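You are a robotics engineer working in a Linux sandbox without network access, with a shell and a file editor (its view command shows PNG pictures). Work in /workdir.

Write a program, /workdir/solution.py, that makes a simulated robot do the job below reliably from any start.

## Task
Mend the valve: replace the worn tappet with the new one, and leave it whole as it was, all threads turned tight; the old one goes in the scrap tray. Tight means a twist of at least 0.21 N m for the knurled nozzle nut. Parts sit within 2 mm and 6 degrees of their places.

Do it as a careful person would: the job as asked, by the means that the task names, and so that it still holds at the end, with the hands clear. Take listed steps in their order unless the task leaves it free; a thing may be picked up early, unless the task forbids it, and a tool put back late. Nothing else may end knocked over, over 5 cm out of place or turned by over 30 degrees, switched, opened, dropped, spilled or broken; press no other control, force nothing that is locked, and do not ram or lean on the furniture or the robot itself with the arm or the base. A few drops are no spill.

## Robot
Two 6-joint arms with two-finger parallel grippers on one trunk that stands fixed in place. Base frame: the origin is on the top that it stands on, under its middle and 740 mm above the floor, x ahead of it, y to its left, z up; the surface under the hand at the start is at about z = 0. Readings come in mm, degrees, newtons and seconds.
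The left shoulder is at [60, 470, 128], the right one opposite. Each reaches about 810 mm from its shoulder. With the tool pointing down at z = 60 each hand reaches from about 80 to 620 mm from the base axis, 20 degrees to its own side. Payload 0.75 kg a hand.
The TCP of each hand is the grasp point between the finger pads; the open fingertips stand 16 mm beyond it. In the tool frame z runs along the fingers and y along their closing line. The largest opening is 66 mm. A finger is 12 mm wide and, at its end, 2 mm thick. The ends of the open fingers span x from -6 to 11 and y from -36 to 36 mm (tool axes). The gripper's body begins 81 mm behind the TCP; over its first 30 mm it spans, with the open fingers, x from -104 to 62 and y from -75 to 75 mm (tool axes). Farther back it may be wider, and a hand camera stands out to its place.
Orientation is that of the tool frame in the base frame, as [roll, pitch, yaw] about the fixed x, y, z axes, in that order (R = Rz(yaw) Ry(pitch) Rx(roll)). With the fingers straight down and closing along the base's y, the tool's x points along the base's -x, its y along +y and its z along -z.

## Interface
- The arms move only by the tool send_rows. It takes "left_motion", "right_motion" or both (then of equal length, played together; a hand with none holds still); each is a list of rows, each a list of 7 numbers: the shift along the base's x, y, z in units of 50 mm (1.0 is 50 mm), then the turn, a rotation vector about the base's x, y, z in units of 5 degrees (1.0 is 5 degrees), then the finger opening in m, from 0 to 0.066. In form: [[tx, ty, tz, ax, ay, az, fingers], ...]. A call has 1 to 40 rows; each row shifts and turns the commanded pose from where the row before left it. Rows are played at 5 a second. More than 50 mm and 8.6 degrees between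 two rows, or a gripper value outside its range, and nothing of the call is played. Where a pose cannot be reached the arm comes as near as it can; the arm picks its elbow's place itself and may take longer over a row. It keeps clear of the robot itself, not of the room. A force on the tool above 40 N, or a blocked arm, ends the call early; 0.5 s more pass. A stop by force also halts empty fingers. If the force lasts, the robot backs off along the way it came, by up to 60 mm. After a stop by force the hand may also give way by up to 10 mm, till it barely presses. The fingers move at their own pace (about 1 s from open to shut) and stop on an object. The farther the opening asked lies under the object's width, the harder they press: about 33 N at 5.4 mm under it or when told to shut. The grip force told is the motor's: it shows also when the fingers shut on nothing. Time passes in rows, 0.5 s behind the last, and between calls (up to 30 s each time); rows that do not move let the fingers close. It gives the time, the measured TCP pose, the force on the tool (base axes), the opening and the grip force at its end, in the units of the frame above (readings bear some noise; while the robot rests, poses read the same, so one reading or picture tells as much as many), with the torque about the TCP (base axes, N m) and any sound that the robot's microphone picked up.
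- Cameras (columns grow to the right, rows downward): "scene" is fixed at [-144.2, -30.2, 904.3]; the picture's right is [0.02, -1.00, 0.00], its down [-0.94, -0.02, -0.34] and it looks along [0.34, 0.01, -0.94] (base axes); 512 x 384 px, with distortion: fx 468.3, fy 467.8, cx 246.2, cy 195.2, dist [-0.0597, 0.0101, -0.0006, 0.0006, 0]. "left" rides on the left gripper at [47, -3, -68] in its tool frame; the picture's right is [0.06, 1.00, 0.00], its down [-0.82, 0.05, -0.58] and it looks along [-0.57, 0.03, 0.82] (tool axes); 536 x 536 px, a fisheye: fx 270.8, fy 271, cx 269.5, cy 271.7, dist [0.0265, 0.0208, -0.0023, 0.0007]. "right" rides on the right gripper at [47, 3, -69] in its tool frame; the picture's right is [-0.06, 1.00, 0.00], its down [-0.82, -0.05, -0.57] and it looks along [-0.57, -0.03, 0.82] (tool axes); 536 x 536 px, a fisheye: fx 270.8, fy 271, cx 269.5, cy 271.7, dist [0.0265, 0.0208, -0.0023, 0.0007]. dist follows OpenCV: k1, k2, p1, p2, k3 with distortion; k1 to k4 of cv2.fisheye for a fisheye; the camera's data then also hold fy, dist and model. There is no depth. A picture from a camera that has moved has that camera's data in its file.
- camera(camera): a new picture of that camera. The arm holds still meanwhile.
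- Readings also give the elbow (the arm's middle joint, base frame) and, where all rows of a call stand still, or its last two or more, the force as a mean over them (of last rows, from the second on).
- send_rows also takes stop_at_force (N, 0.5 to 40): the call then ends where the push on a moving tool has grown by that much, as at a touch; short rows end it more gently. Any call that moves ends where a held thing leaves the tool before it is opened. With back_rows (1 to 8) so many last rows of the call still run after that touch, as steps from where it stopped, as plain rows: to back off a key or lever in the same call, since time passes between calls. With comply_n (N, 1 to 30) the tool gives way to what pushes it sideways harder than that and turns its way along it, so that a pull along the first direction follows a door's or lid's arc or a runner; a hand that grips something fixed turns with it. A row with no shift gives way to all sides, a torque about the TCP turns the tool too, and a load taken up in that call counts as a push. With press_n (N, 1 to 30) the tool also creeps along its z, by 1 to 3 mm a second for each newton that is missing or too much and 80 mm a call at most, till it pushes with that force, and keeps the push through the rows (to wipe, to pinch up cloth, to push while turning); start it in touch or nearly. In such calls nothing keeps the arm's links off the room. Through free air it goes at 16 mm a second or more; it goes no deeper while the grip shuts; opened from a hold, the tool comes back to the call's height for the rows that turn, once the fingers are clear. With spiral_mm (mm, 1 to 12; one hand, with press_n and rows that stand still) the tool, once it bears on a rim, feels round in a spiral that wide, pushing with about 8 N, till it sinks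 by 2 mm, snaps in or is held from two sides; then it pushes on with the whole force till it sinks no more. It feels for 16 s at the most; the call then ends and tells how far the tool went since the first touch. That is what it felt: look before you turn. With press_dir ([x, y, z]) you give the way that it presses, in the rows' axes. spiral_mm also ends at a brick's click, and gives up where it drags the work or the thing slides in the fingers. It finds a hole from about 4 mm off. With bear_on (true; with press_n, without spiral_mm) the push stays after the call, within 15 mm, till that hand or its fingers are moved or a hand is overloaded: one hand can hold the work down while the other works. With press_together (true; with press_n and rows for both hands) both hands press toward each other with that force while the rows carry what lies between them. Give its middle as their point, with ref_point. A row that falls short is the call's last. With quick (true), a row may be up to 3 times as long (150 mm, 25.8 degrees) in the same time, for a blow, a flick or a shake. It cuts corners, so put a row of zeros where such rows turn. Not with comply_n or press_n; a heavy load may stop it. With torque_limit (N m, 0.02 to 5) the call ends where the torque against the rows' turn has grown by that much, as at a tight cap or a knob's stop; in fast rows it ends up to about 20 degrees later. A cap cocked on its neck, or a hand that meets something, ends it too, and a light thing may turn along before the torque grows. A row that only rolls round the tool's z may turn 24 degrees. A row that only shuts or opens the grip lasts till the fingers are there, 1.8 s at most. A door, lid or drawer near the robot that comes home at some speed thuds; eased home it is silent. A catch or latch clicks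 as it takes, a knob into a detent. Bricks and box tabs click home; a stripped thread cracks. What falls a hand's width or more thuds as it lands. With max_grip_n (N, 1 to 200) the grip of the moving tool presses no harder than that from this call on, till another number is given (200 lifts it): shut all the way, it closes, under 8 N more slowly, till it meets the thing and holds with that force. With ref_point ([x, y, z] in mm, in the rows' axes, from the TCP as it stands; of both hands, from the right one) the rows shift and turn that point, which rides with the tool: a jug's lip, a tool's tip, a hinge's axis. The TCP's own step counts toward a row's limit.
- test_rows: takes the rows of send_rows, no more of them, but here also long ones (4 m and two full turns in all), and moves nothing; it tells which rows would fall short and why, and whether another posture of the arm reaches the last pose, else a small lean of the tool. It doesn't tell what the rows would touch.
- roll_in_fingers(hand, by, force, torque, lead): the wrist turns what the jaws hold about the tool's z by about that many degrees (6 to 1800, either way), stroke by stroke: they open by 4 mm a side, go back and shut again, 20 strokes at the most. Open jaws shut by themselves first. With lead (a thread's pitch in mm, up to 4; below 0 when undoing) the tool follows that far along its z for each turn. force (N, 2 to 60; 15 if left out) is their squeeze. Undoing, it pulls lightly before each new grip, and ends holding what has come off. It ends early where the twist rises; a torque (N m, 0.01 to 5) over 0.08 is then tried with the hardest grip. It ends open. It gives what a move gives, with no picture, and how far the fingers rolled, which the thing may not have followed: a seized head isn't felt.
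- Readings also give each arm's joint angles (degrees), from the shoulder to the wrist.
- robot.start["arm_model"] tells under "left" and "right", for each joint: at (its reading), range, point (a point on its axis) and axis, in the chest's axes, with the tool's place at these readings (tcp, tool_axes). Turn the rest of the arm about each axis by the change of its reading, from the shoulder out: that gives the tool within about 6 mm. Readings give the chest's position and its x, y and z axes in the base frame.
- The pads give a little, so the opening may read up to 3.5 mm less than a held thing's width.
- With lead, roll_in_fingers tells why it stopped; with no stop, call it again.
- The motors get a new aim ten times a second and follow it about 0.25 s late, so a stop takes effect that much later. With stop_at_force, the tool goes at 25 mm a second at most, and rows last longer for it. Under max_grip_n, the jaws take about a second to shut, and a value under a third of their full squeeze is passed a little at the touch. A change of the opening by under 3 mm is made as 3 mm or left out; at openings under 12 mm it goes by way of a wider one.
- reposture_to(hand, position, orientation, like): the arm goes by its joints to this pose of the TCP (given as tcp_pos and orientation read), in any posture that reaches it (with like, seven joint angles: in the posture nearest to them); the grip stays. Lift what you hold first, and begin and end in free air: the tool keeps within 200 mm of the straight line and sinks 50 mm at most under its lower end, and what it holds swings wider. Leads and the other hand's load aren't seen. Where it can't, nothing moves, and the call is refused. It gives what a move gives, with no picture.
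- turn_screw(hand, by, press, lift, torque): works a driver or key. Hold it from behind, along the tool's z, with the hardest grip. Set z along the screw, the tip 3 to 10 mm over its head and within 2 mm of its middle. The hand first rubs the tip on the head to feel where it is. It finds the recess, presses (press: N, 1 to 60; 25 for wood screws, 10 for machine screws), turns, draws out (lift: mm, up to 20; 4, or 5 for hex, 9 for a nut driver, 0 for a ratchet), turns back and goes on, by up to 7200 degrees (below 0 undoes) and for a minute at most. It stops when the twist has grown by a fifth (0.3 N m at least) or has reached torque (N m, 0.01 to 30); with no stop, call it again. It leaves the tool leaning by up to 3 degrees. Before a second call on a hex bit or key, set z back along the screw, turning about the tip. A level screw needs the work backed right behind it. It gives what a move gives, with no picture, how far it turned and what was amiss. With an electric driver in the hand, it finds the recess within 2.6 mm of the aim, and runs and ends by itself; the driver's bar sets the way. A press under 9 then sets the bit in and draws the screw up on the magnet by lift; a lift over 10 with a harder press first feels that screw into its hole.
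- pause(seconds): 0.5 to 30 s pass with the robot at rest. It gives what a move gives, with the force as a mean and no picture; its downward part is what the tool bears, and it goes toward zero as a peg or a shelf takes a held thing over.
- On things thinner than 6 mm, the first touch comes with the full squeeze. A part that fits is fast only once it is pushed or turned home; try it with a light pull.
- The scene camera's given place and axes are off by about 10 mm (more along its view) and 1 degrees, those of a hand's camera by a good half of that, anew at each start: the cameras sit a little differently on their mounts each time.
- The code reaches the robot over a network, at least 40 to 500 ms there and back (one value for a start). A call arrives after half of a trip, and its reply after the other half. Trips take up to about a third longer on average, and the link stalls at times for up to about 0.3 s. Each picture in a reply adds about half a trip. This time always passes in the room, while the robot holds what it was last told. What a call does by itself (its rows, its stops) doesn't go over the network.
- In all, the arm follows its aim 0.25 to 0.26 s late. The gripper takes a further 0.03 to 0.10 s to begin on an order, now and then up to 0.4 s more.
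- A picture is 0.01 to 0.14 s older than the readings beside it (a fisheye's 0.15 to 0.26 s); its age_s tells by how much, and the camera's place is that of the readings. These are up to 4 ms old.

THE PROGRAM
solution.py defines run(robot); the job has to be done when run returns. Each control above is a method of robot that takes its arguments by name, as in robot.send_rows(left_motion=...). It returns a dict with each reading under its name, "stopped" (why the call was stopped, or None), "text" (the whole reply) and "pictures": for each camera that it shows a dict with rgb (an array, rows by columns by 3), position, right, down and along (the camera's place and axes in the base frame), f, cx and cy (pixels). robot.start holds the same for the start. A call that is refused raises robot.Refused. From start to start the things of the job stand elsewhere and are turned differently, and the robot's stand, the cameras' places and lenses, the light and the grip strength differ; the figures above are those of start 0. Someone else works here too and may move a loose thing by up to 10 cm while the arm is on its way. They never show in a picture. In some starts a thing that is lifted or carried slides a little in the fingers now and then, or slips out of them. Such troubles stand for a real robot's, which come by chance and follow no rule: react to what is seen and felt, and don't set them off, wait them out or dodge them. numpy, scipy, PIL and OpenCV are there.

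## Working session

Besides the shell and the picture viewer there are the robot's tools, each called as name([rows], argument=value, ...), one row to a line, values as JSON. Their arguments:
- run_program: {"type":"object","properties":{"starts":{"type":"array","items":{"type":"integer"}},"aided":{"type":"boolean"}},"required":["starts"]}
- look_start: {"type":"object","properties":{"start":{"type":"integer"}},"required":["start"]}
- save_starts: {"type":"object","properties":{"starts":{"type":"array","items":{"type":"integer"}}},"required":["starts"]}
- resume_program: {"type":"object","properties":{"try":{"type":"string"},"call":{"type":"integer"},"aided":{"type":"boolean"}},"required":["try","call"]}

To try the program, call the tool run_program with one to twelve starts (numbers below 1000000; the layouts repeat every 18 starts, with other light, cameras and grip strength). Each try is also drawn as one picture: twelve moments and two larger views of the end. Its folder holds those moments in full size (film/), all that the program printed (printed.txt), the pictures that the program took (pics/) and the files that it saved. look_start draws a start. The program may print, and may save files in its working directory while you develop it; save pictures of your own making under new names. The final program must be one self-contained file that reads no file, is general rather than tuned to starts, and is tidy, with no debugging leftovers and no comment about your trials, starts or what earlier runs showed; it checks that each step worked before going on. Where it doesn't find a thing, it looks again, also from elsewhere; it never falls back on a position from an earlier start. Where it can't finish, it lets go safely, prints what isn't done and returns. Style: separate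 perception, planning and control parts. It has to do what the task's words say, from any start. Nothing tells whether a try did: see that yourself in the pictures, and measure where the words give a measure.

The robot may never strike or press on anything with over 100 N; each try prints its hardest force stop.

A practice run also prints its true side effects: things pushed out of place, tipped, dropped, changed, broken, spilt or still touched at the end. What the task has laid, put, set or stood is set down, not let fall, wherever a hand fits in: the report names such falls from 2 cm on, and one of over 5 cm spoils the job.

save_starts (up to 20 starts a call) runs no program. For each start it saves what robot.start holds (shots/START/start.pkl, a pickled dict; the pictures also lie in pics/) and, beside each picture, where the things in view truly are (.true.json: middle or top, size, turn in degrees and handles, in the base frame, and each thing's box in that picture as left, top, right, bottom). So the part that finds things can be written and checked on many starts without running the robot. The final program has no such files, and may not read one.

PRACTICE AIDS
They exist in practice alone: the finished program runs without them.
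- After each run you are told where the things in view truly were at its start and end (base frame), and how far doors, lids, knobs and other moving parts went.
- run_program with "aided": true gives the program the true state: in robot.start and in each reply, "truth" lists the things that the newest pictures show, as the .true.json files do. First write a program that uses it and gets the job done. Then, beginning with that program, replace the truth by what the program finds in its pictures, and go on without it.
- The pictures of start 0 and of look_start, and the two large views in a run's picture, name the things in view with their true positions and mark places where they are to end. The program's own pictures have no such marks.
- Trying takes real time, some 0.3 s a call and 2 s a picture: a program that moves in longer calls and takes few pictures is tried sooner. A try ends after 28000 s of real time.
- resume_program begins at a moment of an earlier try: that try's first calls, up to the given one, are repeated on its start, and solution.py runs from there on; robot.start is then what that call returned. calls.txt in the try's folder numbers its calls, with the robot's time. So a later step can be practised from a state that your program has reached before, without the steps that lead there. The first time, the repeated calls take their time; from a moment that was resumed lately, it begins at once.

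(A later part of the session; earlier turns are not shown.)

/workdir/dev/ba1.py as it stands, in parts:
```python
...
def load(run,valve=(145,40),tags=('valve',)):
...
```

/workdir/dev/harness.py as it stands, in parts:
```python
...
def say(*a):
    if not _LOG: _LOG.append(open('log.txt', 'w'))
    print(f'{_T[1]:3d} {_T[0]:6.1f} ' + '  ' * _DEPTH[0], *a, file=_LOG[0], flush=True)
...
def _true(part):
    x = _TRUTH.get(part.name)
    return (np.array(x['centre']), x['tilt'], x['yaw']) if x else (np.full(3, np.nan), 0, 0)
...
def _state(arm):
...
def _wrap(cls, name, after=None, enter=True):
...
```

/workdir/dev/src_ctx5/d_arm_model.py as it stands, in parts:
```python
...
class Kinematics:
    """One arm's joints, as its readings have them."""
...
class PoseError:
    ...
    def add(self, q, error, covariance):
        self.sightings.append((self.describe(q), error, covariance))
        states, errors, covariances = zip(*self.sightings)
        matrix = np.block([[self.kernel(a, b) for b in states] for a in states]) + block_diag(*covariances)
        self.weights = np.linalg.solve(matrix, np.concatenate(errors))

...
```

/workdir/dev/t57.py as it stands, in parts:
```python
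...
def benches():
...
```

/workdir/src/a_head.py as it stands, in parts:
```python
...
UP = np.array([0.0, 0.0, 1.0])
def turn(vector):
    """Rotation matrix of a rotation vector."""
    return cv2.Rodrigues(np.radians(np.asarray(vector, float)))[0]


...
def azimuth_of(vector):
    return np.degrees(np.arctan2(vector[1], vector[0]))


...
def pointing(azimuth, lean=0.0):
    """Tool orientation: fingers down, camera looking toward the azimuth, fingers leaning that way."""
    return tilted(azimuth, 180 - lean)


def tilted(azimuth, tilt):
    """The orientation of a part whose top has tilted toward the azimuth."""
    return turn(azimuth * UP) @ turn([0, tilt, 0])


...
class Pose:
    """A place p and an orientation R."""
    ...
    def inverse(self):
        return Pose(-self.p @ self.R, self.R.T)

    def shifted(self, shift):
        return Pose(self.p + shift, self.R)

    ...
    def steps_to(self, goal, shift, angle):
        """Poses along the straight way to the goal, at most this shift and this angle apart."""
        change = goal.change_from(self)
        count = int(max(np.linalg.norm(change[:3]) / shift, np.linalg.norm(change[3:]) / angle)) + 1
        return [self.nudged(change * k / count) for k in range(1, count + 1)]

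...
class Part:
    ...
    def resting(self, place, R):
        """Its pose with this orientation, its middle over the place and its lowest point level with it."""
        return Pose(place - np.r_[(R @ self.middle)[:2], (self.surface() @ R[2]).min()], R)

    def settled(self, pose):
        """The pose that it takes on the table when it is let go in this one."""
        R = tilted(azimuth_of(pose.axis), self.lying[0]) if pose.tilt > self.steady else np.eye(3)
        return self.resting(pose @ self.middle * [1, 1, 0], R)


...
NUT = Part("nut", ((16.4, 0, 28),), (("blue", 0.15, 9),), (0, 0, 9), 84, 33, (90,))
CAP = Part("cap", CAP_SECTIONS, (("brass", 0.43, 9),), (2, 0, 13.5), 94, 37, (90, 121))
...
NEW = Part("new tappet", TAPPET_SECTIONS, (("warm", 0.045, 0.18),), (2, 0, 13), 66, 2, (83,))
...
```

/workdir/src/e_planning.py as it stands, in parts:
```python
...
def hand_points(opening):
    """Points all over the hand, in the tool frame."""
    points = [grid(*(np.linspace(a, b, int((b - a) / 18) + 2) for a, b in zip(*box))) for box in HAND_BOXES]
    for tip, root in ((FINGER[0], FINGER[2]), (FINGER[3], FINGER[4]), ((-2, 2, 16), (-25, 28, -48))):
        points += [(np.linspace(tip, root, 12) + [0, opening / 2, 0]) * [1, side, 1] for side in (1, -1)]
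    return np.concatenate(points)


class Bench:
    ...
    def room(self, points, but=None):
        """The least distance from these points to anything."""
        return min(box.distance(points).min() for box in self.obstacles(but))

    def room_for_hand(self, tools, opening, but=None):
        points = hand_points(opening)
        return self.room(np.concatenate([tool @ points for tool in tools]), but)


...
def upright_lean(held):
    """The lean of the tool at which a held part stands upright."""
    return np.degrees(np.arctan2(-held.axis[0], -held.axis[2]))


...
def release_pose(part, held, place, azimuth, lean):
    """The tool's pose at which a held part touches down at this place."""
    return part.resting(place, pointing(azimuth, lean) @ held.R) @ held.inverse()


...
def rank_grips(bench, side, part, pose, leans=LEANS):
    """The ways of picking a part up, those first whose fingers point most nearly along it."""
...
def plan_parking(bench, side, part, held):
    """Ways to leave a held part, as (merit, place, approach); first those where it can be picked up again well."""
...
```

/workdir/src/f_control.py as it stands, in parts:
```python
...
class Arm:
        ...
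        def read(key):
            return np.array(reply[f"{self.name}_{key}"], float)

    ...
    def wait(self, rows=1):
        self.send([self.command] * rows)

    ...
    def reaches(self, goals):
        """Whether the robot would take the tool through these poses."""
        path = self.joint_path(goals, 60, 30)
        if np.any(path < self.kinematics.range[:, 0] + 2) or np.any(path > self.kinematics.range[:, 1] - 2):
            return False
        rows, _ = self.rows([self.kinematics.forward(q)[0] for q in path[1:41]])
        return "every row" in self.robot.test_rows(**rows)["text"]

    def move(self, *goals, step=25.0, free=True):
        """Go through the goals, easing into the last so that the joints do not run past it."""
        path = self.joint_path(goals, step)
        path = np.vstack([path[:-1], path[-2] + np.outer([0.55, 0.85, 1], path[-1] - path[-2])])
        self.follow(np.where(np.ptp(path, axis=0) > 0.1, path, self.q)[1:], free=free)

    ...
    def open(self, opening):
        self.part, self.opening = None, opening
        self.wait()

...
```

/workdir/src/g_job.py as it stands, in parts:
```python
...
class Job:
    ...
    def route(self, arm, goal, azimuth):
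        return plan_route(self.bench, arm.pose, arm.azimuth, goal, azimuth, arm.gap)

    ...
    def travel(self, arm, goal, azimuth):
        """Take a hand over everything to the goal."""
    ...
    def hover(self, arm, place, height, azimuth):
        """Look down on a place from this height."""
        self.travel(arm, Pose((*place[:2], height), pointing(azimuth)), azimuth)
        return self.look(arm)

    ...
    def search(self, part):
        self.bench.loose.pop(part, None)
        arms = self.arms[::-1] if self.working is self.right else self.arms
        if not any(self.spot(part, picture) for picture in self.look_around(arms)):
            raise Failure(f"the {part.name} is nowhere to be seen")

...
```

```bash
cd /workdir && cat > dev/t71.py <<'E'
exec(open('/workdir/dev/t57.py').read().split("def work")[0])
start=pickle.load(open('runs/040_start0/calls.pkl','rb'))[1]
K={1:Kinematics(start,'left'),-1:Kinematics(start,'right')}
def reach(side,a):
    k=K[side]; q=k.inverse(Pose((200,side*300,260),pointing(0)),k.home); last=Pose((200,side*300,260),pointing(0))
    goals=[Pose(np.r_[a.tool.p[:2],185],pointing(az)) for az in np.linspace(0,a.azimuth,5)]+[Pose(np.r_[a.tool.p[:2],185],a.tool.R),a.tool]
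    for g in goals:
        for p in last.steps_to(g,60,30):
            q=k.inverse(p,q)
            if np.any(q<k.range[:,0]+2) or np.any(q>k.range[:,1]-2): return False
        last=g
    return True
def work(a):
    k,(b,new)=a; rng=np.random.default_rng(k); out=[]
    for part in (NUT,NUT,NUT,CAP,CAP,NEW,NEW):
        b.loose={NUT:Pose((10,150,0)),CAP:Pose((0,-140,0))} if part is NEW else {NUT:Pose((10,150,0))} if part is CAP else {}
        while 1:
            p=np.array([rng.uniform(-20,200),rng.uniform(-200,280),0])
            if b.room(p+np.outer([8,25,40],UP),part)>part.radius+22: break
        R=turn([180,0,0]) if part is NUT and rng.random()<0.5 else tilted(rng.uniform(0,360),part.lying[0])
        pose=part.resting(p,R); hist=[]
        for n in range(8):
            b.loose[part]=pose; got=None
            for side in (1,-1) if pose.p[1]>-20 else (-1,1):
                got=next((g for g in rank_grips(b,side,part,pose)[:20] if reach(side,g)),None)
                if got: break
            if not got: hist.append('NOGRIP'); break
            held=got.tool.inverse()@pose; del b.loose[part]
            if abs(upright_lean(held))<8: hist.append('ok'); break
            plan=next((pl for pl in plan_parking(b,side,part,held) if reach(side,pl[2])),None)
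            if not plan: hist.append('NOPLACE'); break
            rel=plan[2].tool@held; pose=part.settled(rel)
            if part is NUT and rel.tilt>140: pose=part.resting(plan[1],turn([180,0,0]))
            hist.append(f'{got.lean}>{rel.tilt:.0f}')
        out.append((k,part.name,p[:2].round().tolist(),round(Pose(R=R).tilt),hist))
    return out
if __name__=='__main__':
    B=benches(); ks=[int(x) for x in sys.argv[1:]] or list(B)
    with Pool(2) as P: R=P.map(work,[(k+18*i,B[k]) for i,k in enumerate(ks)])
    R=[x for o in R for x in o]
    for x in R:
        if x[-1][-1]!='ok' or len(x[-1])>4: print(x[0]%18,*x[1:])
    print(Counter((x[1],x[-1][-1],len(x[-1])) for x in R))
E
time python3 dev/t71.py 1 6 1 6 1 6 0 2 3 4 5 7 8 9 10 11 12 13 14 15 16 17
```

```text
6 cap [179.0, 31.0] 90 ['NOGRIP']
12 cap [7.0, -75.0] 90 ['NOGRIP']
Counter({('new tappet', 'ok', 3): 35, ('nut', 'ok', 3): 34, ('cap', 'ok', 2): 33, ('nut', 'ok', 2): 32, ('cap', 'ok', 3): 9, ('new tappet', 'ok', 2): 9, ('cap', 'NOGRIP', 1): 2})
real	1m59.701s
user	3m40.083s
sys	0m0.403s
```

```bash
cd /workdir && cat > dev/stage3.py <<'E'
# practice only: topples the nut, then misjudges its ends once so that it is stood upside down
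_rng = [None]; _STAGED = set(); _FLIP = [False]
def _topple(job, arm):
    part = arm.part; rng = _rng[0]; b = job.bench
    for _ in range(3000):
        place = np.array([rng.uniform(10, 130), arm.side * rng.uniform(60, 250), 0]); az = arm.side * rng.uniform(-190, 70); lean = 58
        tool = release_pose(part, arm.held, place, az, lean)
        tool = tool.shifted(max(6 - (tool @ hand_points(part.opening))[:, 2].min(), 1) * UP)
        if b.room((place + 10 * UP)[None]) > 40 and b.room_for_hand([tool, tool.shifted(60 * UP)], 60) > 15 and arm.reaches(job.route(arm, tool, az)): break
    job.travel(arm, tool.shifted(30 * UP), az); arm.move(tool, step=10); arm.open(60); arm.wait(8); arm.move(arm.pose.shifted(60 * UP))
    job.hover(arm, place, 200, 0); say('STAGED', part.name, _true(part)); print('STAGED', part.name, *_true(part)[:2])
    job.search(part)
_nir = nut_is_reversed
def nut_is_reversed(pose, picture, expected):
    if _FLIP[0] == 1 and 45 < pose.tilt < 135 and expected is not None: return pose.axis @ expected.axis < 0
    if _FLIP[0] and not 45 < pose.tilt < 135: _FLIP[0] = 0
    return _nir(pose, picture, expected)
_fetch = Job.fetch
def _fetch2(job, part):
    if part is NUT and NUT not in _STAGED:
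        _STAGED.add(NUT); _topple(job, _fetch(job, NUT)); p = job.bench.loose[NUT]
        job.bench.loose[NUT] = NUT.resting(p @ NUT.middle * [1, 1, 0], tilted(azimuth_of(p.axis) + 180, 90)); _FLIP[0] = 1
    return _fetch(job, part)
Job.fetch = _fetch2
_srv = Job.survey
def _srv2(job):
    _rng[0] = np.random.default_rng(int(abs(job.left.reading.p[0] * 10 + job.right.q[0] * 1000))); _srv(job)
Job.survey = _srv2
_wrap(Arm, 'ease', lambda arm, out, n: say('ease', _state(arm)), False)
_wrap(Arm, 'open', lambda arm, out, n, *a: say('open', _state(arm)), False)
E
sh dev/mk.sh dev/harness.py dev/stage3.py; cat dev/mk.sh dev/ev.sh
```

```text
2009 solution.py
cd /workdir; cat src/[a-z]_*.py "$@" > solution.py; python3 -c "import ast;ast.parse(open('solution.py').read())"; wc -l solution.py
# usage: ev.sh RUN from to -- events only
awk -v a=$2 -v b=$3 '$1>=a && $1<=b' /workdir/runs/$1/log.txt | grep -E "${4:-STAGED|spot.*True|pick |set_down|grasp|raises|MOVED|STOPPED|reaches False|search|slide|let_go|on_valve|locate}" | sed -E 's/^ *([0-9]+) +[0-9.]+ +/\1 /; s/ lag\[[^]]*\]//; s/ trim\[[^]]*\]//; s/ T[-0-9.]+//; s/ yaw [-0-9.]+//; s/array//; s/\[ +/[/g; s/ +\]/]/g; s/  +/ /g; s/\.0\b//g; s/\. / /g; s/\.\]/]/g; s/, / /g; s/new tappet/new/g; s/worn tappet/worn/g' | cut -c1-${W:-190}
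```

run_program(starts=[91,96,19,24,98,0], aided=true)

```text
start 91: the program ran to its end; ended at 695 s after 431 calls; force stops 0; side effects: none; picture: runs/047_start91/film.png
truly, at the start (base frame, mm): new tappet middle [78.0, 139.0, 24.0], turned 78.0 degrees; brass nozzle cap middle [95.0, 40.0, 109.0], turned -90.0 degrees; knurled nozzle nut middle [95.0, 40.0, 98.0], turned -90.0 degrees; scrap tray top [85.0, -210.0, 4.0], turned -90.0 degrees; leaflet middle [302.0, 70.0, 133.0], turned -90.0 degrees; tappet block middle [85.0, 240.0, 17.0], turned -90.0 degrees; scrap tray middle [85.0, -210.0, 11.0], turned -90.0 degrees; seal kit carton middle [345.0, 500.0, 43.0], turned -94.0 degrees
truly, at the end (base frame, mm): brass nozzle cap middle [95.0, 40.0, 109.0], turned -76.0 degrees; knurled nozzle nut middle [95.0, 40.0, 98.0], turned 117.0 degrees; worn tappet middle [87.0, -202.0, 11.0], turned -63.0 degrees; scrap tray top [85.0, -210.0, 4.0], turned -90.0 degrees; tappet block middle [85.0, 240.0, 17.0], turned -90.0 degrees; scrap tray middle [85.0, -210.0, 11.0], turned -90.0 degrees; leaflet middle [302.0, 70.0, 133.0], turned -90.0 degrees; seal kit carton middle [345.0, 500.0, 43.0], turned -94.0 degrees
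STAGED nut [  2. 171.  17.] 90
The nut is tight: the wrist read 0.41 N m.
The valve is mended.

start 96: the program ran to its end; ended at 553 s after 392 calls; force stops 0; side effects: none; picture: runs/047_start96/film.png
truly, at the start (base frame, mm): new tappet middle [37.0, -91.0, 24.0], turned -66.0 degrees; brass nozzle cap middle [95.0, 40.0, 109.0], turned -90.0 degrees; knurled nozzle nut middle [95.0, 40.0, 98.0], turned -90.0 degrees; scrap tray top [85.0, -210.0, 4.0], turned -90.0 degrees; leaflet middle [290.0, 13.0, 133.0], turned -89.0 degrees; scrap tray middle [85.0, -210.0, 11.0], turned -90.0 degrees; tappet block middle [85.0, 240.0, 17.0], turned -90.0 degrees
truly, at the end (base frame, mm): brass nozzle cap middle [95.0, 41.0, 109.0], turned 91.0 degrees; knurled nozzle nut middle [95.0, 40.0, 98.0], turned 107.0 degrees; worn tappet middle [87.0, -206.0, 11.0], turned -62.0 degrees; scrap tray top [85.0, -210.0, 4.0], turned -90.0 degrees; tappet block middle [85.0, 240.0, 17.0], turned -90.0 degrees; scrap tray middle [85.0, -210.0, 11.0], turned -90.0 degrees; seal kit carton middle [345.0, 500.0, 43.0], turned -94.0 degrees; leaflet middle [290.0, 13.0, 133.0], turned -89.0 degrees
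STAGED nut [  6. 122.  17.] 90
The nut is tight: the wrist read 0.53 N m.
The valve is mended.

start 19: the program ran to its end; ended at 716 s after 466 calls; force stops 0; side effects: none; picture: runs/047_start19/film.png
truly, at the start (base frame, mm): new tappet middle [78.0, 139.0, 24.0], turned 78.0 degrees; brass nozzle cap middle [95.0, 40.0, 109.0], turned -90.0 degrees; knurled nozzle nut middle [95.0, 40.0, 98.0], turned -90.0 degrees; scrap tray top [85.0, -210.0, 4.0], turned -90.0 degrees; leaflet middle [302.0, 70.0, 133.0], turned -90.0 degrees; tappet block middle [85.0, 240.0, 17.0], turned -90.0 degrees; scrap tray middle [85.0, -210.0, 11.0], turned -90.0 degrees; seal kit carton middle [345.0, 500.0, 43.0], turned -94.0 degrees
truly, at the end (base frame, mm): brass nozzle cap middle [94.0, 40.0, 109.0], turned -87.0 degrees; knurled nozzle nut middle [95.0, 40.0, 98.0], turned 124.0 degrees; worn tappet middle [90.0, -222.0, 11.0], turned -172.0 degrees; scrap tray top [85.0, -210.0, 4.0], turned -90.0 degrees; tappet block middle [85.0, 240.0, 17.0], turned -90.0 degrees; scrap tray middle [85.0, -210.0, 11.0], turned -90.0 degrees; leaflet middle [302.0, 70.0, 133.0], turned -90.0 degrees; seal kit carton middle [345.0, 500.0, 43.0], turned -94.0 degrees
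STAGED nut [  9. 138.  17.] 90
The nut is tight: the wrist read 0.44 N m.
The valve is mended.

start 24: the program ran to its end; ended at 602 s after 391 calls; force stops 0; side effects: none; picture: runs/047_start24/film.png
truly, at the start (base frame, mm): new tappet middle [37.0, -91.0, 24.0], turned -66.0 degrees; knurled nozzle nut middle [95.0, 40.0, 98.0], turned -90.0 degrees; scrap tray top [85.0, -210.0, 4.0], turned -90.0 degrees; seal kit carton middle [345.0, 500.0, 43.0], turned -94.0 degrees; leaflet middle [290.0, 13.0, 133.0], turned -89.0 degrees; scrap tray middle [85.0, -210.0, 11.0], turned -90.0 degrees; tappet block middle [85.0, 240.0, 17.0], turned -90.0 degrees
truly, at the end (base frame, mm): brass nozzle cap middle [95.0, 40.0, 109.0], turned -43.0 degrees; knurled nozzle nut middle [95.0, 40.0, 98.0], turned -34.0 degrees; worn tappet middle [83.0, -209.0, 11.0], turned -61.0 degrees; scrap tray top [85.0, -210.0, 4.0], turned -90.0 degrees; tappet block middle [85.0, 240.0, 17.0], turned -90.0 degrees; scrap tray middle [85.0, -210.0, 11.0], turned -90.0 degrees; seal kit carton middle [345.0, 500.0, 43.0], turned -94.0 degrees; leaflet middle [290.0, 13.0, 133.0], turned -89.0 degrees
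STAGED nut [  4. 173.  17.] 90
The nut is tight: the wrist read 0.45 N m.
The valve is mended.

start 98: the program ran to its end; ended at 708 s after 407 calls; force stops 0; side effects: none; picture: runs/047_start98/film.png
truly, at the start (base frame, mm): new tappet middle [161.0, 164.0, 24.0], turned 111.0 degrees; brass nozzle cap middle [145.0, 40.0, 109.0], turned -90.0 degrees; knurled nozzle nut middle [145.0, 40.0, 98.0], turned -90.0 degrees; scrap tray top [135.0, -210.0, 4.0], turned -90.0 degrees; leaflet middle [332.0, 75.0, 133.0], turned -97.0 degrees; tappet block middle [135.0, 240.0, 17.0], turned -90.0 degrees; scrap tray middle [135.0, -210.0, 11.0], turned -90.0 degrees; seal kit carton middle [395.0, 500.0, 43.0], turned -94.0 degrees
truly, at the end (base frame, mm): brass nozzle cap middle [145.0, 40.0, 109.0], turned -91.0 degrees; knurled nozzle nut middle [145.0, 40.0, 98.0], turned 119.0 degrees; worn tappet middle [140.0, -205.0, 11.0], turned -60.0 degrees; scrap tray top [135.0, -210.0, 4.0], turned -90.0 degrees; tappet block middle [135.0, 240.0, 17.0], turned -90.0 degrees; scrap tray middle [135.0, -210.0, 11.0], turned -90.0 degrees; leaflet middle [332.0, 75.0, 133.0], turned -97.0 degrees; seal kit carton middle [395.0, 500.0, 43.0], turned -94.0 degrees
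STAGED nut [  3. 221.  17.] 90
The nut is tight: the wrist read 0.50 N m.
The valve is mended.

start 0: the program ran to its end; ended at 717 s after 453 calls; force stops 0; side effects: none; picture: runs/047_start0/film.png
truly, at the start (base frame, mm): new tappet middle [193.0, 190.0, 24.0], turned 178.0 degrees; brass nozzle cap middle [145.0, 40.0, 109.0], turned -90.0 degrees; knurled nozzle nut middle [145.0, 40.0, 98.0], turned -90.0 degrees; scrap tray top [135.0, -210.0, 4.0], turned -90.0 degrees; leaflet middle [368.0, -22.0, 133.0], turned -87.0 degrees; tappet block middle [135.0, 240.0, 17.0], turned -90.0 degrees; scrap tray middle [135.0, -210.0, 11.0], turned -90.0 degrees; seal kit carton middle [395.0, 500.0, 43.0], turned -94.0 degrees
truly, at the end (base frame, mm): brass nozzle cap middle [145.0, 40.0, 109.0], turned -90.0 degrees; knurled nozzle nut middle [145.0, 40.0, 98.0], turned -55.0 degrees; worn tappet middle [144.0, -191.0, 11.0], turned 64.0 degrees; scrap tray top [135.0, -210.0, 4.0], turned -90.0 degrees; tappet block middle [135.0, 240.0, 17.0], turned -90.0 degrees; scrap tray middle [135.0, -210.0, 11.0], turned -90.0 degrees; seal kit carton middle [395.0, 500.0, 43.0], turned -94.0 degrees; leaflet middle [368.0, -22.0, 133.0], turned -87.0 degrees
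STAGED nut [ 59. 176.  17.] 90
The nut is tight: the wrist read 0.48 N m.
The valve is mended.
```

```bash
cd /workdir && for s in 91 96 19 24 98 0; do echo == $s; awk '/STAGED/{f=1} f' runs/047_start$s/log.txt | grep -E "STAGED|spot nut True|pick |raises|set_down" | sed -E 's/^ *([0-9]+) +[0-9.]+ +/\1 /; s/array//; s/\[ +/[/g; s/  +/ /g; s/\.0\b//g; s/\. / /g' | grep -E "pick|raises|set_down" | cut -c1-100 | tr '\n' ';'; echo; done; for s in 91 98; do grep -B1 -A2 -E "let_go" runs/047_start$s/log.txt | grep -E "slide|ease|open" | sed -E 's/^ *([0-9]+) +[0-9.]+ +/\1 /; s/ lag\[[^]]*\]//; s/ trim\[[^]]*\]//; s/ tilt\[.*//; s/slide [^lr]*/slide /'; done
```

```text
== 91
250 pick left nut az 35 lean -25 room 20;261 set_down left 0;272 pick left nut az 0 lean 45 room 61;287 set_down left -165;298 pick left nut az 14 lean -36 room 5;309 set_down left 0;322 pick left nut az 0 lean 0 room 50;
== 96
252 pick left nut az 0 lean 45 room 28;263 set_down left -165;275 pick left nut az 0 lean 0 room 52;
== 19
279 pick left nut az -19 lean -25 room 7;290 set_down left 0;303 pick left nut az 0 lean 45 room 61;317 set_down left -165;330 pick left nut az 15 lean -36 room 5;342 set_down left 0;354 pick left nut az 0 lean 0 room 50;
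== 24
256 pick left nut az -71 lean 45 room 17;260 pick left nut az 17 lean 45 room 54;271 set_down left -165;284 pick left nut az 0 lean 0 room 46;
== 98
261 pick left nut az 27 lean 45 room 82;273 set_down left -180;285 pick left nut az 0 lean 0 room 43;
== 0
262 pick left nut az -32 lean -25 room 6;274 set_down left 0;286 pick left nut az 0 lean 45 room 44;301 set_down left -195;313 pick left nut az -15 lean -45 room 14;326 set_down left 0;338 pick left nut az 0 lean 0 room 43;
90 slide l F[0.9, 5.9, 17.1] T0.02 gap 31.0 tcp[ -3.7 160.7  22.7]
91 ease l F[0.9, 5.2, 0.7] T0.0 gap 31.0 tcp[ -3.7 160.9  22.7]
121 slide r F[-0.3, -1.4, 14.4] T0.17 gap 20.2 tcp[ 97.2 -78.4  19.5]
122 ease r F[0.1, 1.3, 4.8] T0.03 gap 20.2 tcp[ 97.1 -78.4  19.5]
185 slide l F[-0.7, 8.7, 12.4] T0.03 gap 13.3 tcp[ 96.8  38.  111.8]
186 ease l F[0.1, -1.4, 3.8] T-0.02 gap 13.3 tcp[ 96.8  38.  111.8]
224 slide r F[-1.8, -10.6, 6.6] T-0.06 gap 19.7 tcp[ 97.2  40.3 117.4]
225 ease r F[-0.7, -1.4, 0.6] T-0.02 gap 19.7 tcp[ 97.1  40.3 117.4]
267 slide l F[-1.0, 5.4, 14.5] T0.08 gap 31.0 tcp[ -9.7 161.7  26.4]
268 ease l F[0.6, 3.3, 5.2] T-0.01 gap 31.0 tcp[ -9.7 161.6  26.4]
293 slide l F[2.3, 4.2, 16.1] T0.0 gap 30.7 tcp[ -9.2 159.8  27. ]
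294 ease l F[0.7, 0.9, 4.1] T-0.06 gap 30.7 tcp[ -9.3 159.7  27. ]
317 slide l F[-1.0, 3.3, 14.3] T0.13 gap 31.0 tcp[ -9.5 162.2  18.4]
318 ease l F[0.9, 0.9, 5.4] T0.04 gap 31.0 tcp[ -9.6 162.2  18.4]
427 ease l F[1.3, -5.7, 4.8] T0.01 gap 30.9 tcp[ 94.9  40.  106.3]
90 slide l F[1.5, 6.1, 12.8] T0.0 gap 30.9 tcp[ 19.1 133.2  29.7]
91 ease l F[0.3, 1.5, 3.7] T-0.03 gap 30.9 tcp[ 19.1 133.1  29.7]
125 slide l F[1.0, 8.7, 19.0] T0.02 gap 19.8 tcp[ 16.2 253.2  18.6]
126 ease l F[0.7, 3.8, 5.9] T0.03 gap 19.8 tcp[ 16.1 253.2  18.8]
201 slide l F[-1.3, 7.5, 8.2] T-0.02 gap 13.5 tcp[146.   38.1 112.1]
202 ease l F[0.6, -1.6, 1.7] T-0.01 gap 13.5 tcp[146.   38.1 112.1]
234 slide l F[-1.0, 5.4, 8.0] T-0.05 gap 20.2 tcp[146.6  39.8 115.1]
235 ease l F[-0.5, 2.5, 1.5] T-0.02 gap 20.2 tcp[146.7  39.8 115.1]
280 slide l F[-0.4, 7.9, 15.8] T0.0 gap 31.9 tcp[ 12.  135.4  20.4]
281 ease l F[0.7, 3.0, 4.7] T-0.02 gap 31.9 tcp[ 12.  135.4  20.4]
403 ease l F[-0.1, 2.0, -0.4] T0.02 gap 30.9 tcp[145.8  39.8 107.1]
```

```bash
cd /workdir && sh dev/mk.sh; ls runs/042_start96/pics/*.png | xargs -n1 basename | sed 's/.png//; s/_left/l/; s/_right/r/' | tr '\n' ' '; python3 -c "
import cv2,numpy as np,glob
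T=[]
for f in sorted(glob.glob('runs/042_start96/pics/*_*.png')):
    n=int(f.split('/')[-1][:3])
    if 195<n<400:
        im=cv2.imread(f)[::-1,::-1][170:470,118:418].copy(); cv2.putText(im,f.split('/')[-1][:-4],(4,18),0,.6,(0,255,255),2); T.append(im)
T=T[:30]
while len(T)%6: T.append(T[0]*0)
cv2.imwrite('view/a.png',np.vstack([np.hstack(T[i:i+6]) for i in range(0,len(T),6)]))
"
```

```text
1877 solution.py
000l 000r 000_scene 008l 011l 016r 018r 023l 025l 029l 093l 097l 099l 108l 112r 116r 132r 136r 138r 148r 150r 153r 172r 174r 178r 190r 194r 196r 202r 204r 207r 220r 235r 244r 263r 274r 284r 286r 297r 301r 303r 308r 311r 316r 337r 341r 343r 348r 351r 361r 374r 380l 382l 388l 390l 398l 479l 482l 502l 
```

View /workdir/view/a.png

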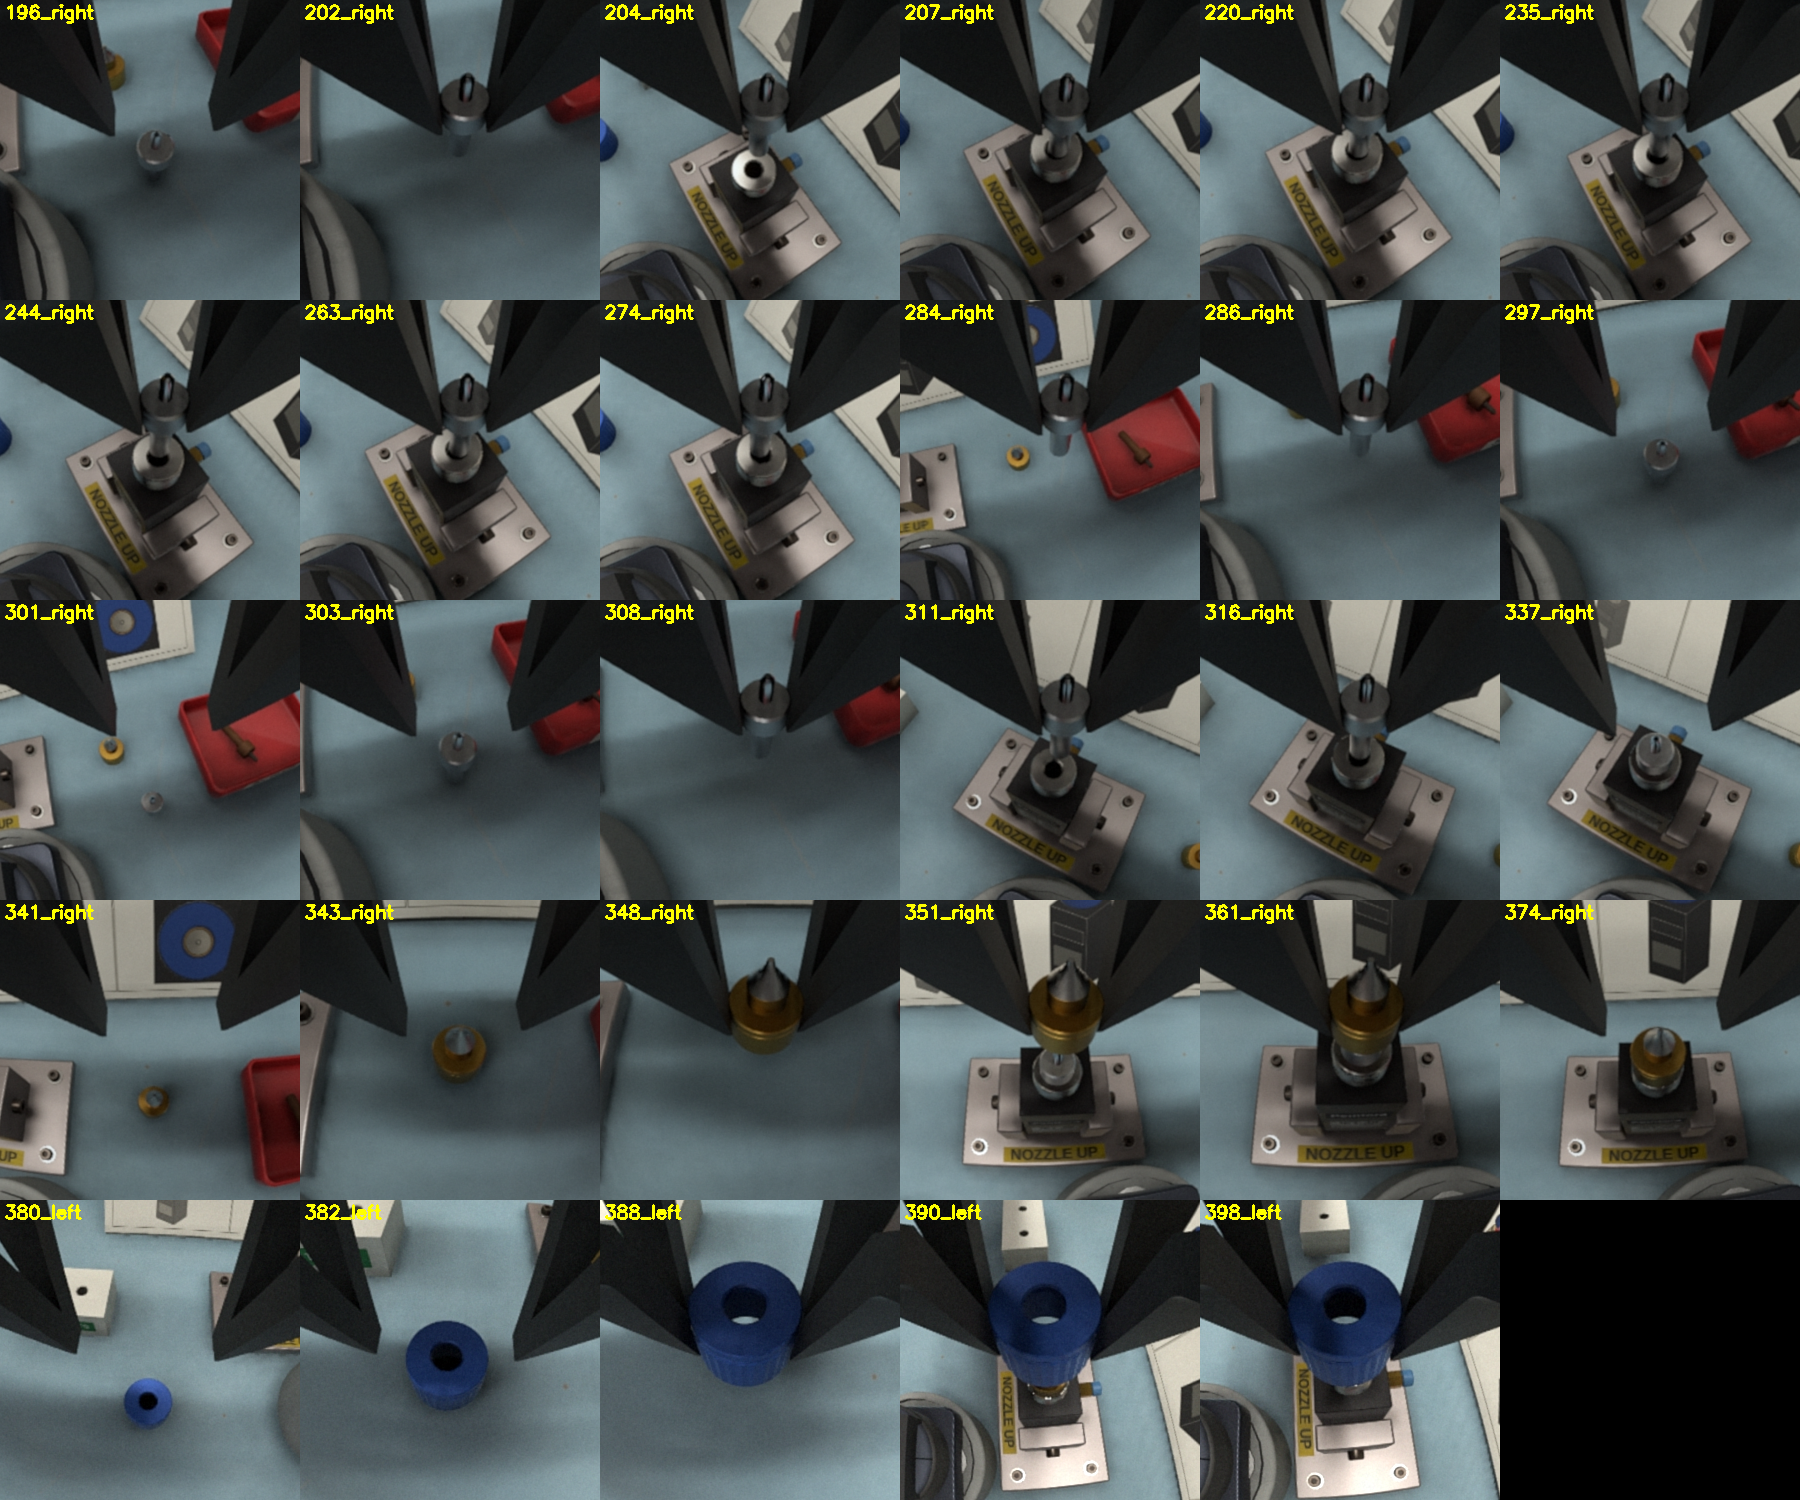

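```bash
cd /workdir && sh dev/mk.sh && cp solution.py dev/solution_048.py && awk 'length>120' solution.py | wc -l && (python3 -m pyflakes solution.py 2>/dev/null || true) && grep -n -E "truth|pickle|open\(['\"]|STAGED" solution.py
```

```text
1877 solution.py
0
```

run_program(starts=[101,102,103,104,105,106,107,108,109,110,111,112])

```text
start 101: the program ran to its end; ended at 548 s after 341 calls; force stops 0; side effects: none; picture: runs/048_start101/film.png
truly, at the start (base frame, mm): new tappet middle [142.0, 155.0, 24.0], turned -91.0 degrees; brass nozzle cap middle [145.0, 40.0, 109.0], turned -90.0 degrees; knurled nozzle nut middle [145.0, 40.0, 98.0], turned -90.0 degrees; scrap tray top [135.0, -210.0, 4.0], turned -90.0 degrees; leaflet middle [367.0, 48.0, 133.0], turned -91.0 degrees; tappet block middle [135.0, 240.0, 17.0], turned -90.0 degrees; scrap tray middle [135.0, -210.0, 11.0], turned -90.0 degrees; seal kit carton middle [395.0, 500.0, 43.0], turned -94.0 degrees
truly, at the end (base frame, mm): brass nozzle cap middle [145.0, 40.0, 109.0], turned -90.0 degrees; knurled nozzle nut middle [145.0, 40.0, 98.0], turned 104.0 degrees; worn tappet middle [140.0, -204.0, 11.0], turned -62.0 degrees; scrap tray top [135.0, -210.0, 4.0], turned -90.0 degrees; tappet block middle [135.0, 240.0, 17.0], turned -90.0 degrees; scrap tray middle [135.0, -210.0, 11.0], turned -90.0 degrees; leaflet middle [367.0, 48.0, 133.0], turned -91.0 degrees; seal kit carton middle [395.0, 500.0, 43.0], turned -94.0 degrees
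The nut is tight: the wrist read 0.46 N m.
The valve is mended.

start 102: the program ran to its end; ended at 552 s after 335 calls; force stops 0; side effects: none; picture: runs/048_start102/film.png
truly, at the start (base frame, mm): new tappet middle [209.0, 184.0, 24.0], turned -16.0 degrees; brass nozzle cap middle [145.0, 40.0, 109.0], turned -90.0 degrees; knurled nozzle nut middle [145.0, 40.0, 98.0], turned -90.0 degrees; scrap tray top [135.0, -210.0, 4.0], turned -90.0 degrees; leaflet middle [349.0, 124.0, 133.0], turned -86.0 degrees; tappet block middle [135.0, 240.0, 17.0], turned -90.0 degrees; seal kit carton middle [395.0, 500.0, 43.0], turned -94.0 degrees; scrap tray middle [135.0, -210.0, 11.0], turned -90.0 degrees
truly, at the end (base frame, mm): brass nozzle cap middle [145.0, 40.0, 109.0], turned -89.0 degrees; knurled nozzle nut middle [145.0, 40.0, 98.0], turned 120.0 degrees; worn tappet middle [139.0, -209.0, 11.0], turned -91.0 degrees; scrap tray top [135.0, -210.0, 4.0], turned -90.0 degrees; tappet block middle [135.0, 240.0, 17.0], turned -90.0 degrees; scrap tray middle [135.0, -210.0, 11.0], turned -90.0 degrees; leaflet middle [349.0, 124.0, 133.0], turned -86.0 degrees; seal kit carton middle [395.0, 500.0, 43.0], turned -94.0 degrees
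The nut is tight: the wrist read 0.41 N m.
The valve is mended.

start 103: the program ran to its end; ended at 577 s after 355 calls; force stops 0; side effects: none; picture: runs/048_start103/film.png
truly, at the start (base frame, mm): new tappet middle [30.0, 261.0, 24.0], turned -55.0 degrees; brass nozzle cap middle [145.0, 40.0, 109.0], turned -90.0 degrees; knurled nozzle nut middle [145.0, 40.0, 98.0], turned -90.0 degrees; scrap tray top [135.0, -210.0, 4.0], turned -90.0 degrees; tappet block middle [135.0, 240.0, 17.0], turned -90.0 degrees; seal kit carton middle [395.0, 500.0, 43.0], turned -94.0 degrees; leaflet middle [350.0, -38.0, 133.0], turned -85.0 degrees; scrap tray middle [135.0, -210.0, 11.0], turned -90.0 degrees
truly, at the end (base frame, mm): brass nozzle cap middle [145.0, 41.0, 109.0], turned -79.0 degrees; knurled nozzle nut middle [145.0, 40.0, 98.0], turned 127.0 degrees; worn tappet middle [148.0, -192.0, 11.0], turned 67.0 degrees; scrap tray top [135.0, -210.0, 4.0], turned -90.0 degrees; tappet block middle [135.0, 240.0, 17.0], turned -90.0 degrees; scrap tray middle [135.0, -210.0, 11.0], turned -90.0 degrees; leaflet middle [350.0, -38.0, 133.0], turned -85.0 degrees; seal kit carton middle [395.0, 500.0, 43.0], turned -94.0 degrees
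The nut is tight: the wrist read 0.42 N m.
The valve is mended.

start 104: the program ran to its end; ended at 581 s after 353 calls; force stops 0; side effects: none; picture: runs/048_start104/film.png
truly, at the start (base frame, mm): new tappet middle [170.0, 168.0, 24.0], turned -105.0 degrees; brass nozzle cap middle [145.0, 40.0, 109.0], turned -90.0 degrees; knurled nozzle nut middle [145.0, 40.0, 98.0], turned -90.0 degrees; scrap tray top [135.0, -210.0, 4.0], turned -90.0 degrees; leaflet middle [348.0, 41.0, 133.0], turned -86.0 degrees; tappet block middle [135.0, 240.0, 17.0], turned -90.0 degrees; scrap tray middle [135.0, -210.0, 11.0], turned -90.0 degrees; seal kit carton middle [395.0, 500.0, 43.0], turned -94.0 degrees
truly, at the end (base frame, mm): brass nozzle cap middle [145.0, 40.0, 109.0], turned -91.0 degrees; knurled nozzle nut middle [145.0, 40.0, 98.0], turned 113.0 degrees; worn tappet middle [136.0, -205.0, 11.0], turned -61.0 degrees; scrap tray top [135.0, -210.0, 4.0], turned -90.0 degrees; tappet block middle [135.0, 240.0, 17.0], turned -90.0 degrees; scrap tray middle [135.0, -210.0, 11.0], turned -90.0 degrees; leaflet middle [348.0, 41.0, 133.0], turned -86.0 degrees; seal kit carton middle [395.0, 500.0, 43.0], turned -94.0 degrees
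The nut is tight: the wrist read 0.41 N m.
The valve is mended.

start 105: the program ran to its end; ended at 520 s after 331 calls; force stops 0; side effects: none; picture: runs/048_start105/film.png
truly, at the start (base frame, mm): new tappet middle [196.0, 209.0, 24.0], turned -74.0 degrees; brass nozzle cap middle [145.0, 40.0, 109.0], turned -90.0 degrees; knurled nozzle nut middle [145.0, 40.0, 98.0], turned -90.0 degrees; scrap tray top [135.0, -210.0, 4.0], turned -90.0 degrees; leaflet middle [372.0, 93.0, 133.0], turned -91.0 degrees; tappet block middle [135.0, 240.0, 17.0], turned -90.0 degrees; scrap tray middle [135.0, -210.0, 11.0], turned -90.0 degrees; seal kit carton middle [395.0, 500.0, 43.0], turned -94.0 degrees
truly, at the end (base frame, mm): brass nozzle cap middle [145.0, 40.0, 109.0], turned -91.0 degrees; knurled nozzle nut middle [145.0, 40.0, 98.0], turned -55.0 degrees; worn tappet middle [138.0, -204.0, 11.0], turned -64.0 degrees; scrap tray top [135.0, -210.0, 4.0], turned -90.0 degrees; tappet block middle [135.0, 240.0, 17.0], turned -90.0 degrees; scrap tray middle [135.0, -210.0, 11.0], turned -90.0 degrees; leaflet middle [372.0, 93.0, 133.0], turned -91.0 degrees; seal kit carton middle [395.0, 500.0, 43.0], turned -94.0 degrees
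The nut is tight: the wrist read 0.43 N m.
The valve is mended.

start 106: the program ran to its end; ended at 563 s after 328 calls; force stops 0; side effects: none; picture: runs/048_start106/film.png
truly, at the start (base frame, mm): new tappet middle [208.0, -26.0, 24.0], turned -168.0 degrees; brass nozzle cap middle [145.0, 40.0, 109.0], turned -90.0 degrees; knurled nozzle nut middle [145.0, 40.0, 98.0], turned -90.0 degrees; scrap tray top [135.0, -210.0, 4.0], turned -90.0 degrees; leaflet middle [347.0, -32.0, 133.0], turned -95.0 degrees; scrap tray middle [135.0, -210.0, 11.0], turned -90.0 degrees; tappet block middle [135.0, 240.0, 17.0], turned -90.0 degrees
truly, at the end (base frame, mm): brass nozzle cap middle [145.0, 41.0, 109.0], turned -91.0 degrees; knurled nozzle nut middle [145.0, 40.0, 98.0], turned 130.0 degrees; worn tappet middle [144.0, -214.0, 11.0], turned -75.0 degrees; scrap tray top [135.0, -210.0, 4.0], turned -90.0 degrees; tappet block middle [135.0, 240.0, 17.0], turned -90.0 degrees; scrap tray middle [135.0, -210.0, 11.0], turned -90.0 degrees; leaflet middle [347.0, -32.0, 133.0], turned -95.0 degrees; seal kit carton middle [395.0, 500.0, 43.0], turned -94.0 degrees
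Setback: the nut has left the fingers.
The nut is tight: the wrist read 0.45 N m.
The valve is mended.

start 107: the program ran to its end; ended at 576 s after 353 calls; force stops 0; side effects: none; picture: runs/048_start107/film.png
truly, at the start (base frame, mm): new tappet middle [163.0, -117.0, 24.0], turned -141.0 degrees; brass nozzle cap middle [145.0, 40.0, 109.0], turned -90.0 degrees; knurled nozzle nut middle [145.0, 40.0, 98.0], turned -90.0 degrees; scrap tray top [135.0, -210.0, 4.0], turned -90.0 degrees; leaflet middle [350.0, 125.0, 133.0], turned -92.0 degrees; scrap tray middle [135.0, -210.0, 11.0], turned -90.0 degrees; tappet block middle [135.0, 240.0, 17.0], turned -90.0 degrees
truly, at the end (base frame, mm): brass nozzle cap middle [145.0, 40.0, 109.0], turned -98.0 degrees; knurled nozzle nut middle [145.0, 40.0, 98.0], turned -56.0 degrees; worn tappet middle [140.0, -207.0, 11.0], turned -63.0 degrees; scrap tray top [135.0, -210.0, 4.0], turned -90.0 degrees; tappet block middle [135.0, 240.0, 17.0], turned -90.0 degrees; scrap tray middle [135.0, -210.0, 11.0], turned -90.0 degrees; leaflet middle [350.0, 125.0, 133.0], turned -92.0 degrees; seal kit carton middle [395.0, 500.0, 43.0], turned -94.0 degrees
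The nut is tight: the wrist read 0.46 N m.
The valve is mended.

start 108: the program ran to its end; ended at 608 s after 357 calls; force stops 0; side effects: none; picture: runs/048_start108/film.png
truly, at the start (base frame, mm): new tappet middle [193.0, 190.0, 24.0], turned 178.0 degrees; brass nozzle cap middle [145.0, 40.0, 109.0], turned -90.0 degrees; knurled nozzle nut middle [145.0, 40.0, 98.0], turned -90.0 degrees; scrap tray top [135.0, -210.0, 4.0], turned -90.0 degrees; leaflet middle [368.0, -22.0, 133.0], turned -87.0 degrees; tappet block middle [135.0, 240.0, 17.0], turned -90.0 degrees; scrap tray middle [135.0, -210.0, 11.0], turned -90.0 degrees; seal kit carton middle [395.0, 500.0, 43.0], turned -94.0 degrees
truly, at the end (base frame, mm): brass nozzle cap middle [145.0, 40.0, 109.0], turned -85.0 degrees; knurled nozzle nut middle [145.0, 40.0, 98.0], turned 101.0 degrees; worn tappet middle [135.0, -206.0, 11.0], turned -93.0 degrees; scrap tray top [135.0, -210.0, 4.0], turned -90.0 degrees; tappet block middle [135.0, 240.0, 17.0], turned -90.0 degrees; scrap tray middle [135.0, -210.0, 11.0], turned -90.0 degrees; seal kit carton middle [395.0, 500.0, 43.0], turned -94.0 degrees; leaflet middle [368.0, -22.0, 133.0], turned -87.0 degrees
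Setback: the nut has left the fingers.
The nut is tight: the wrist read 0.54 N m.
The valve is mended.

start 109: the program ran to its end; ended at 596 s after 358 calls; force stops 0; side effects: none; picture: runs/048_start109/film.png
truly, at the start (base frame, mm): new tappet middle [78.0, 139.0, 24.0], turned 78.0 degrees; brass nozzle cap middle [95.0, 40.0, 109.0], turned -90.0 degrees; knurled nozzle nut middle [95.0, 40.0, 98.0], turned -90.0 degrees; scrap tray top [85.0, -210.0, 4.0], turned -90.0 degrees; leaflet middle [302.0, 70.0, 133.0], turned -90.0 degrees; scrap tray middle [85.0, -210.0, 11.0], turned -90.0 degrees; tappet block middle [85.0, 240.0, 17.0], turned -90.0 degrees; seal kit carton middle [345.0, 500.0, 43.0], turned -94.0 degrees
truly, at the end (base frame, mm): brass nozzle cap middle [96.0, 40.0, 109.0], turned -87.0 degrees; knurled nozzle nut middle [95.0, 40.0, 98.0], turned -61.0 degrees; worn tappet middle [83.0, -164.0, 11.0], turned -104.0 degrees; scrap tray top [85.0, -210.0, 4.0], turned -90.0 degrees; tappet block middle [85.0, 240.0, 17.0], turned -90.0 degrees; scrap tray middle [85.0, -210.0, 11.0], turned -90.0 degrees; leaflet middle [303.0, 71.0, 133.0], turned -90.0 degrees; seal kit carton middle [345.0, 500.0, 43.0], turned -94.0 degrees
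The nut is tight: the wrist read 0.41 N m.
The valve is mended.

start 110: the program ran to its end; ended at 600 s after 380 calls; force stops 0; side effects: none; picture: runs/048_start110/film.png
truly, at the start (base frame, mm): new tappet middle [174.0, -71.0, 24.0], turned 136.0 degrees; brass nozzle cap middle [145.0, 40.0, 109.0], turned -90.0 degrees; knurled nozzle nut middle [145.0, 40.0, 98.0], turned -90.0 degrees; scrap tray top [135.0, -210.0, 4.0], turned -90.0 degrees; leaflet middle [358.0, 95.0, 133.0], turned -85.0 degrees; scrap tray middle [135.0, -210.0, 11.0], turned -90.0 degrees; tappet block middle [135.0, 240.0, 17.0], turned -90.0 degrees
truly, at the end (base frame, mm): brass nozzle cap middle [145.0, 40.0, 109.0], turned -87.0 degrees; knurled nozzle nut middle [145.0, 40.0, 98.0], turned -61.0 degrees; worn tappet middle [138.0, -222.0, 11.0], turned 117.0 degrees; scrap tray top [135.0, -210.0, 4.0], turned -90.0 degrees; tappet block middle [135.0, 240.0, 17.0], turned -90.0 degrees; scrap tray middle [135.0, -210.0, 11.0], turned -90.0 degrees; leaflet middle [358.0, 95.0, 133.0], turned -85.0 degrees; seal kit carton middle [395.0, 500.0, 43.0], turned -94.0 degrees
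The nut is tight: the wrist read 0.42 N m.
The valve is mended.

start 111: the program ran to its end; ended at 541 s after 359 calls; force stops 0; side effects: none; picture: runs/048_start111/film.png
truly, at the start (base frame, mm): new tappet middle [191.0, 129.0, 24.0], turned 151.0 degrees; brass nozzle cap middle [145.0, 40.0, 109.0], turned -90.0 degrees; knurled nozzle nut middle [145.0, 40.0, 98.0], turned -90.0 degrees; scrap tray top [135.0, -210.0, 4.0], turned -90.0 degrees; leaflet middle [366.0, -30.0, 133.0], turned -90.0 degrees; tappet block middle [135.0, 240.0, 17.0], turned -90.0 degrees; scrap tray middle [135.0, -210.0, 11.0], turned -90.0 degrees; seal kit carton middle [395.0, 500.0, 43.0], turned -94.0 degrees
truly, at the end (base frame, mm): brass nozzle cap middle [145.0, 40.0, 109.0], turned -88.0 degrees; knurled nozzle nut middle [145.0, 40.0, 98.0], turned -59.0 degrees; worn tappet middle [141.0, -217.0, 11.0], turned -142.0 degrees; scrap tray top [135.0, -210.0, 4.0], turned -90.0 degrees; tappet block middle [135.0, 240.0, 17.0], turned -90.0 degrees; scrap tray middle [135.0, -210.0, 11.0], turned -90.0 degrees; seal kit carton middle [395.0, 500.0, 43.0], turned -94.0 degrees; leaflet middle [366.0, -30.0, 133.0], turned -90.0 degrees
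The nut is tight: the wrist read 0.46 N m.
The valve is mended.

start 112: the program ran to its end; ended at 545 s after 336 calls; force stops 0; side effects: none; picture: runs/048_start112/film.png
truly, at the start (base frame, mm): new tappet middle [22.0, 172.0, 24.0], turned 94.0 degrees; brass nozzle cap middle [145.0, 40.0, 109.0], turned -90.0 degrees; knurled nozzle nut middle [145.0, 40.0, 98.0], turned -90.0 degrees; scrap tray top [135.0, -210.0, 4.0], turned -90.0 degrees; leaflet middle [322.0, 5.0, 133.0], turned -92.0 degrees; tappet block middle [135.0, 240.0, 17.0], turned -90.0 degrees; scrap tray middle [135.0, -210.0, 11.0], turned -90.0 degrees; seal kit carton middle [395.0, 500.0, 43.0], turned -94.0 degrees
truly, at the end (base frame, mm): brass nozzle cap middle [145.0, 41.0, 109.0], turned -90.0 degrees; knurled nozzle nut middle [145.0, 40.0, 98.0], turned -45.0 degrees; worn tappet middle [139.0, -211.0, 11.0], turned -95.0 degrees; scrap tray top [135.0, -210.0, 4.0], turned -90.0 degrees; tappet block middle [135.0, 240.0, 17.0], turned -90.0 degrees; scrap tray middle [135.0, -210.0, 11.0], turned -90.0 degrees; seal kit carton middle [395.0, 500.0, 43.0], turned -94.0 degrees; leaflet middle [322.0, 5.0, 133.0], turned -92.0 degrees
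The nut is tight: the wrist read 0.46 N m.
The valve is mended.
```

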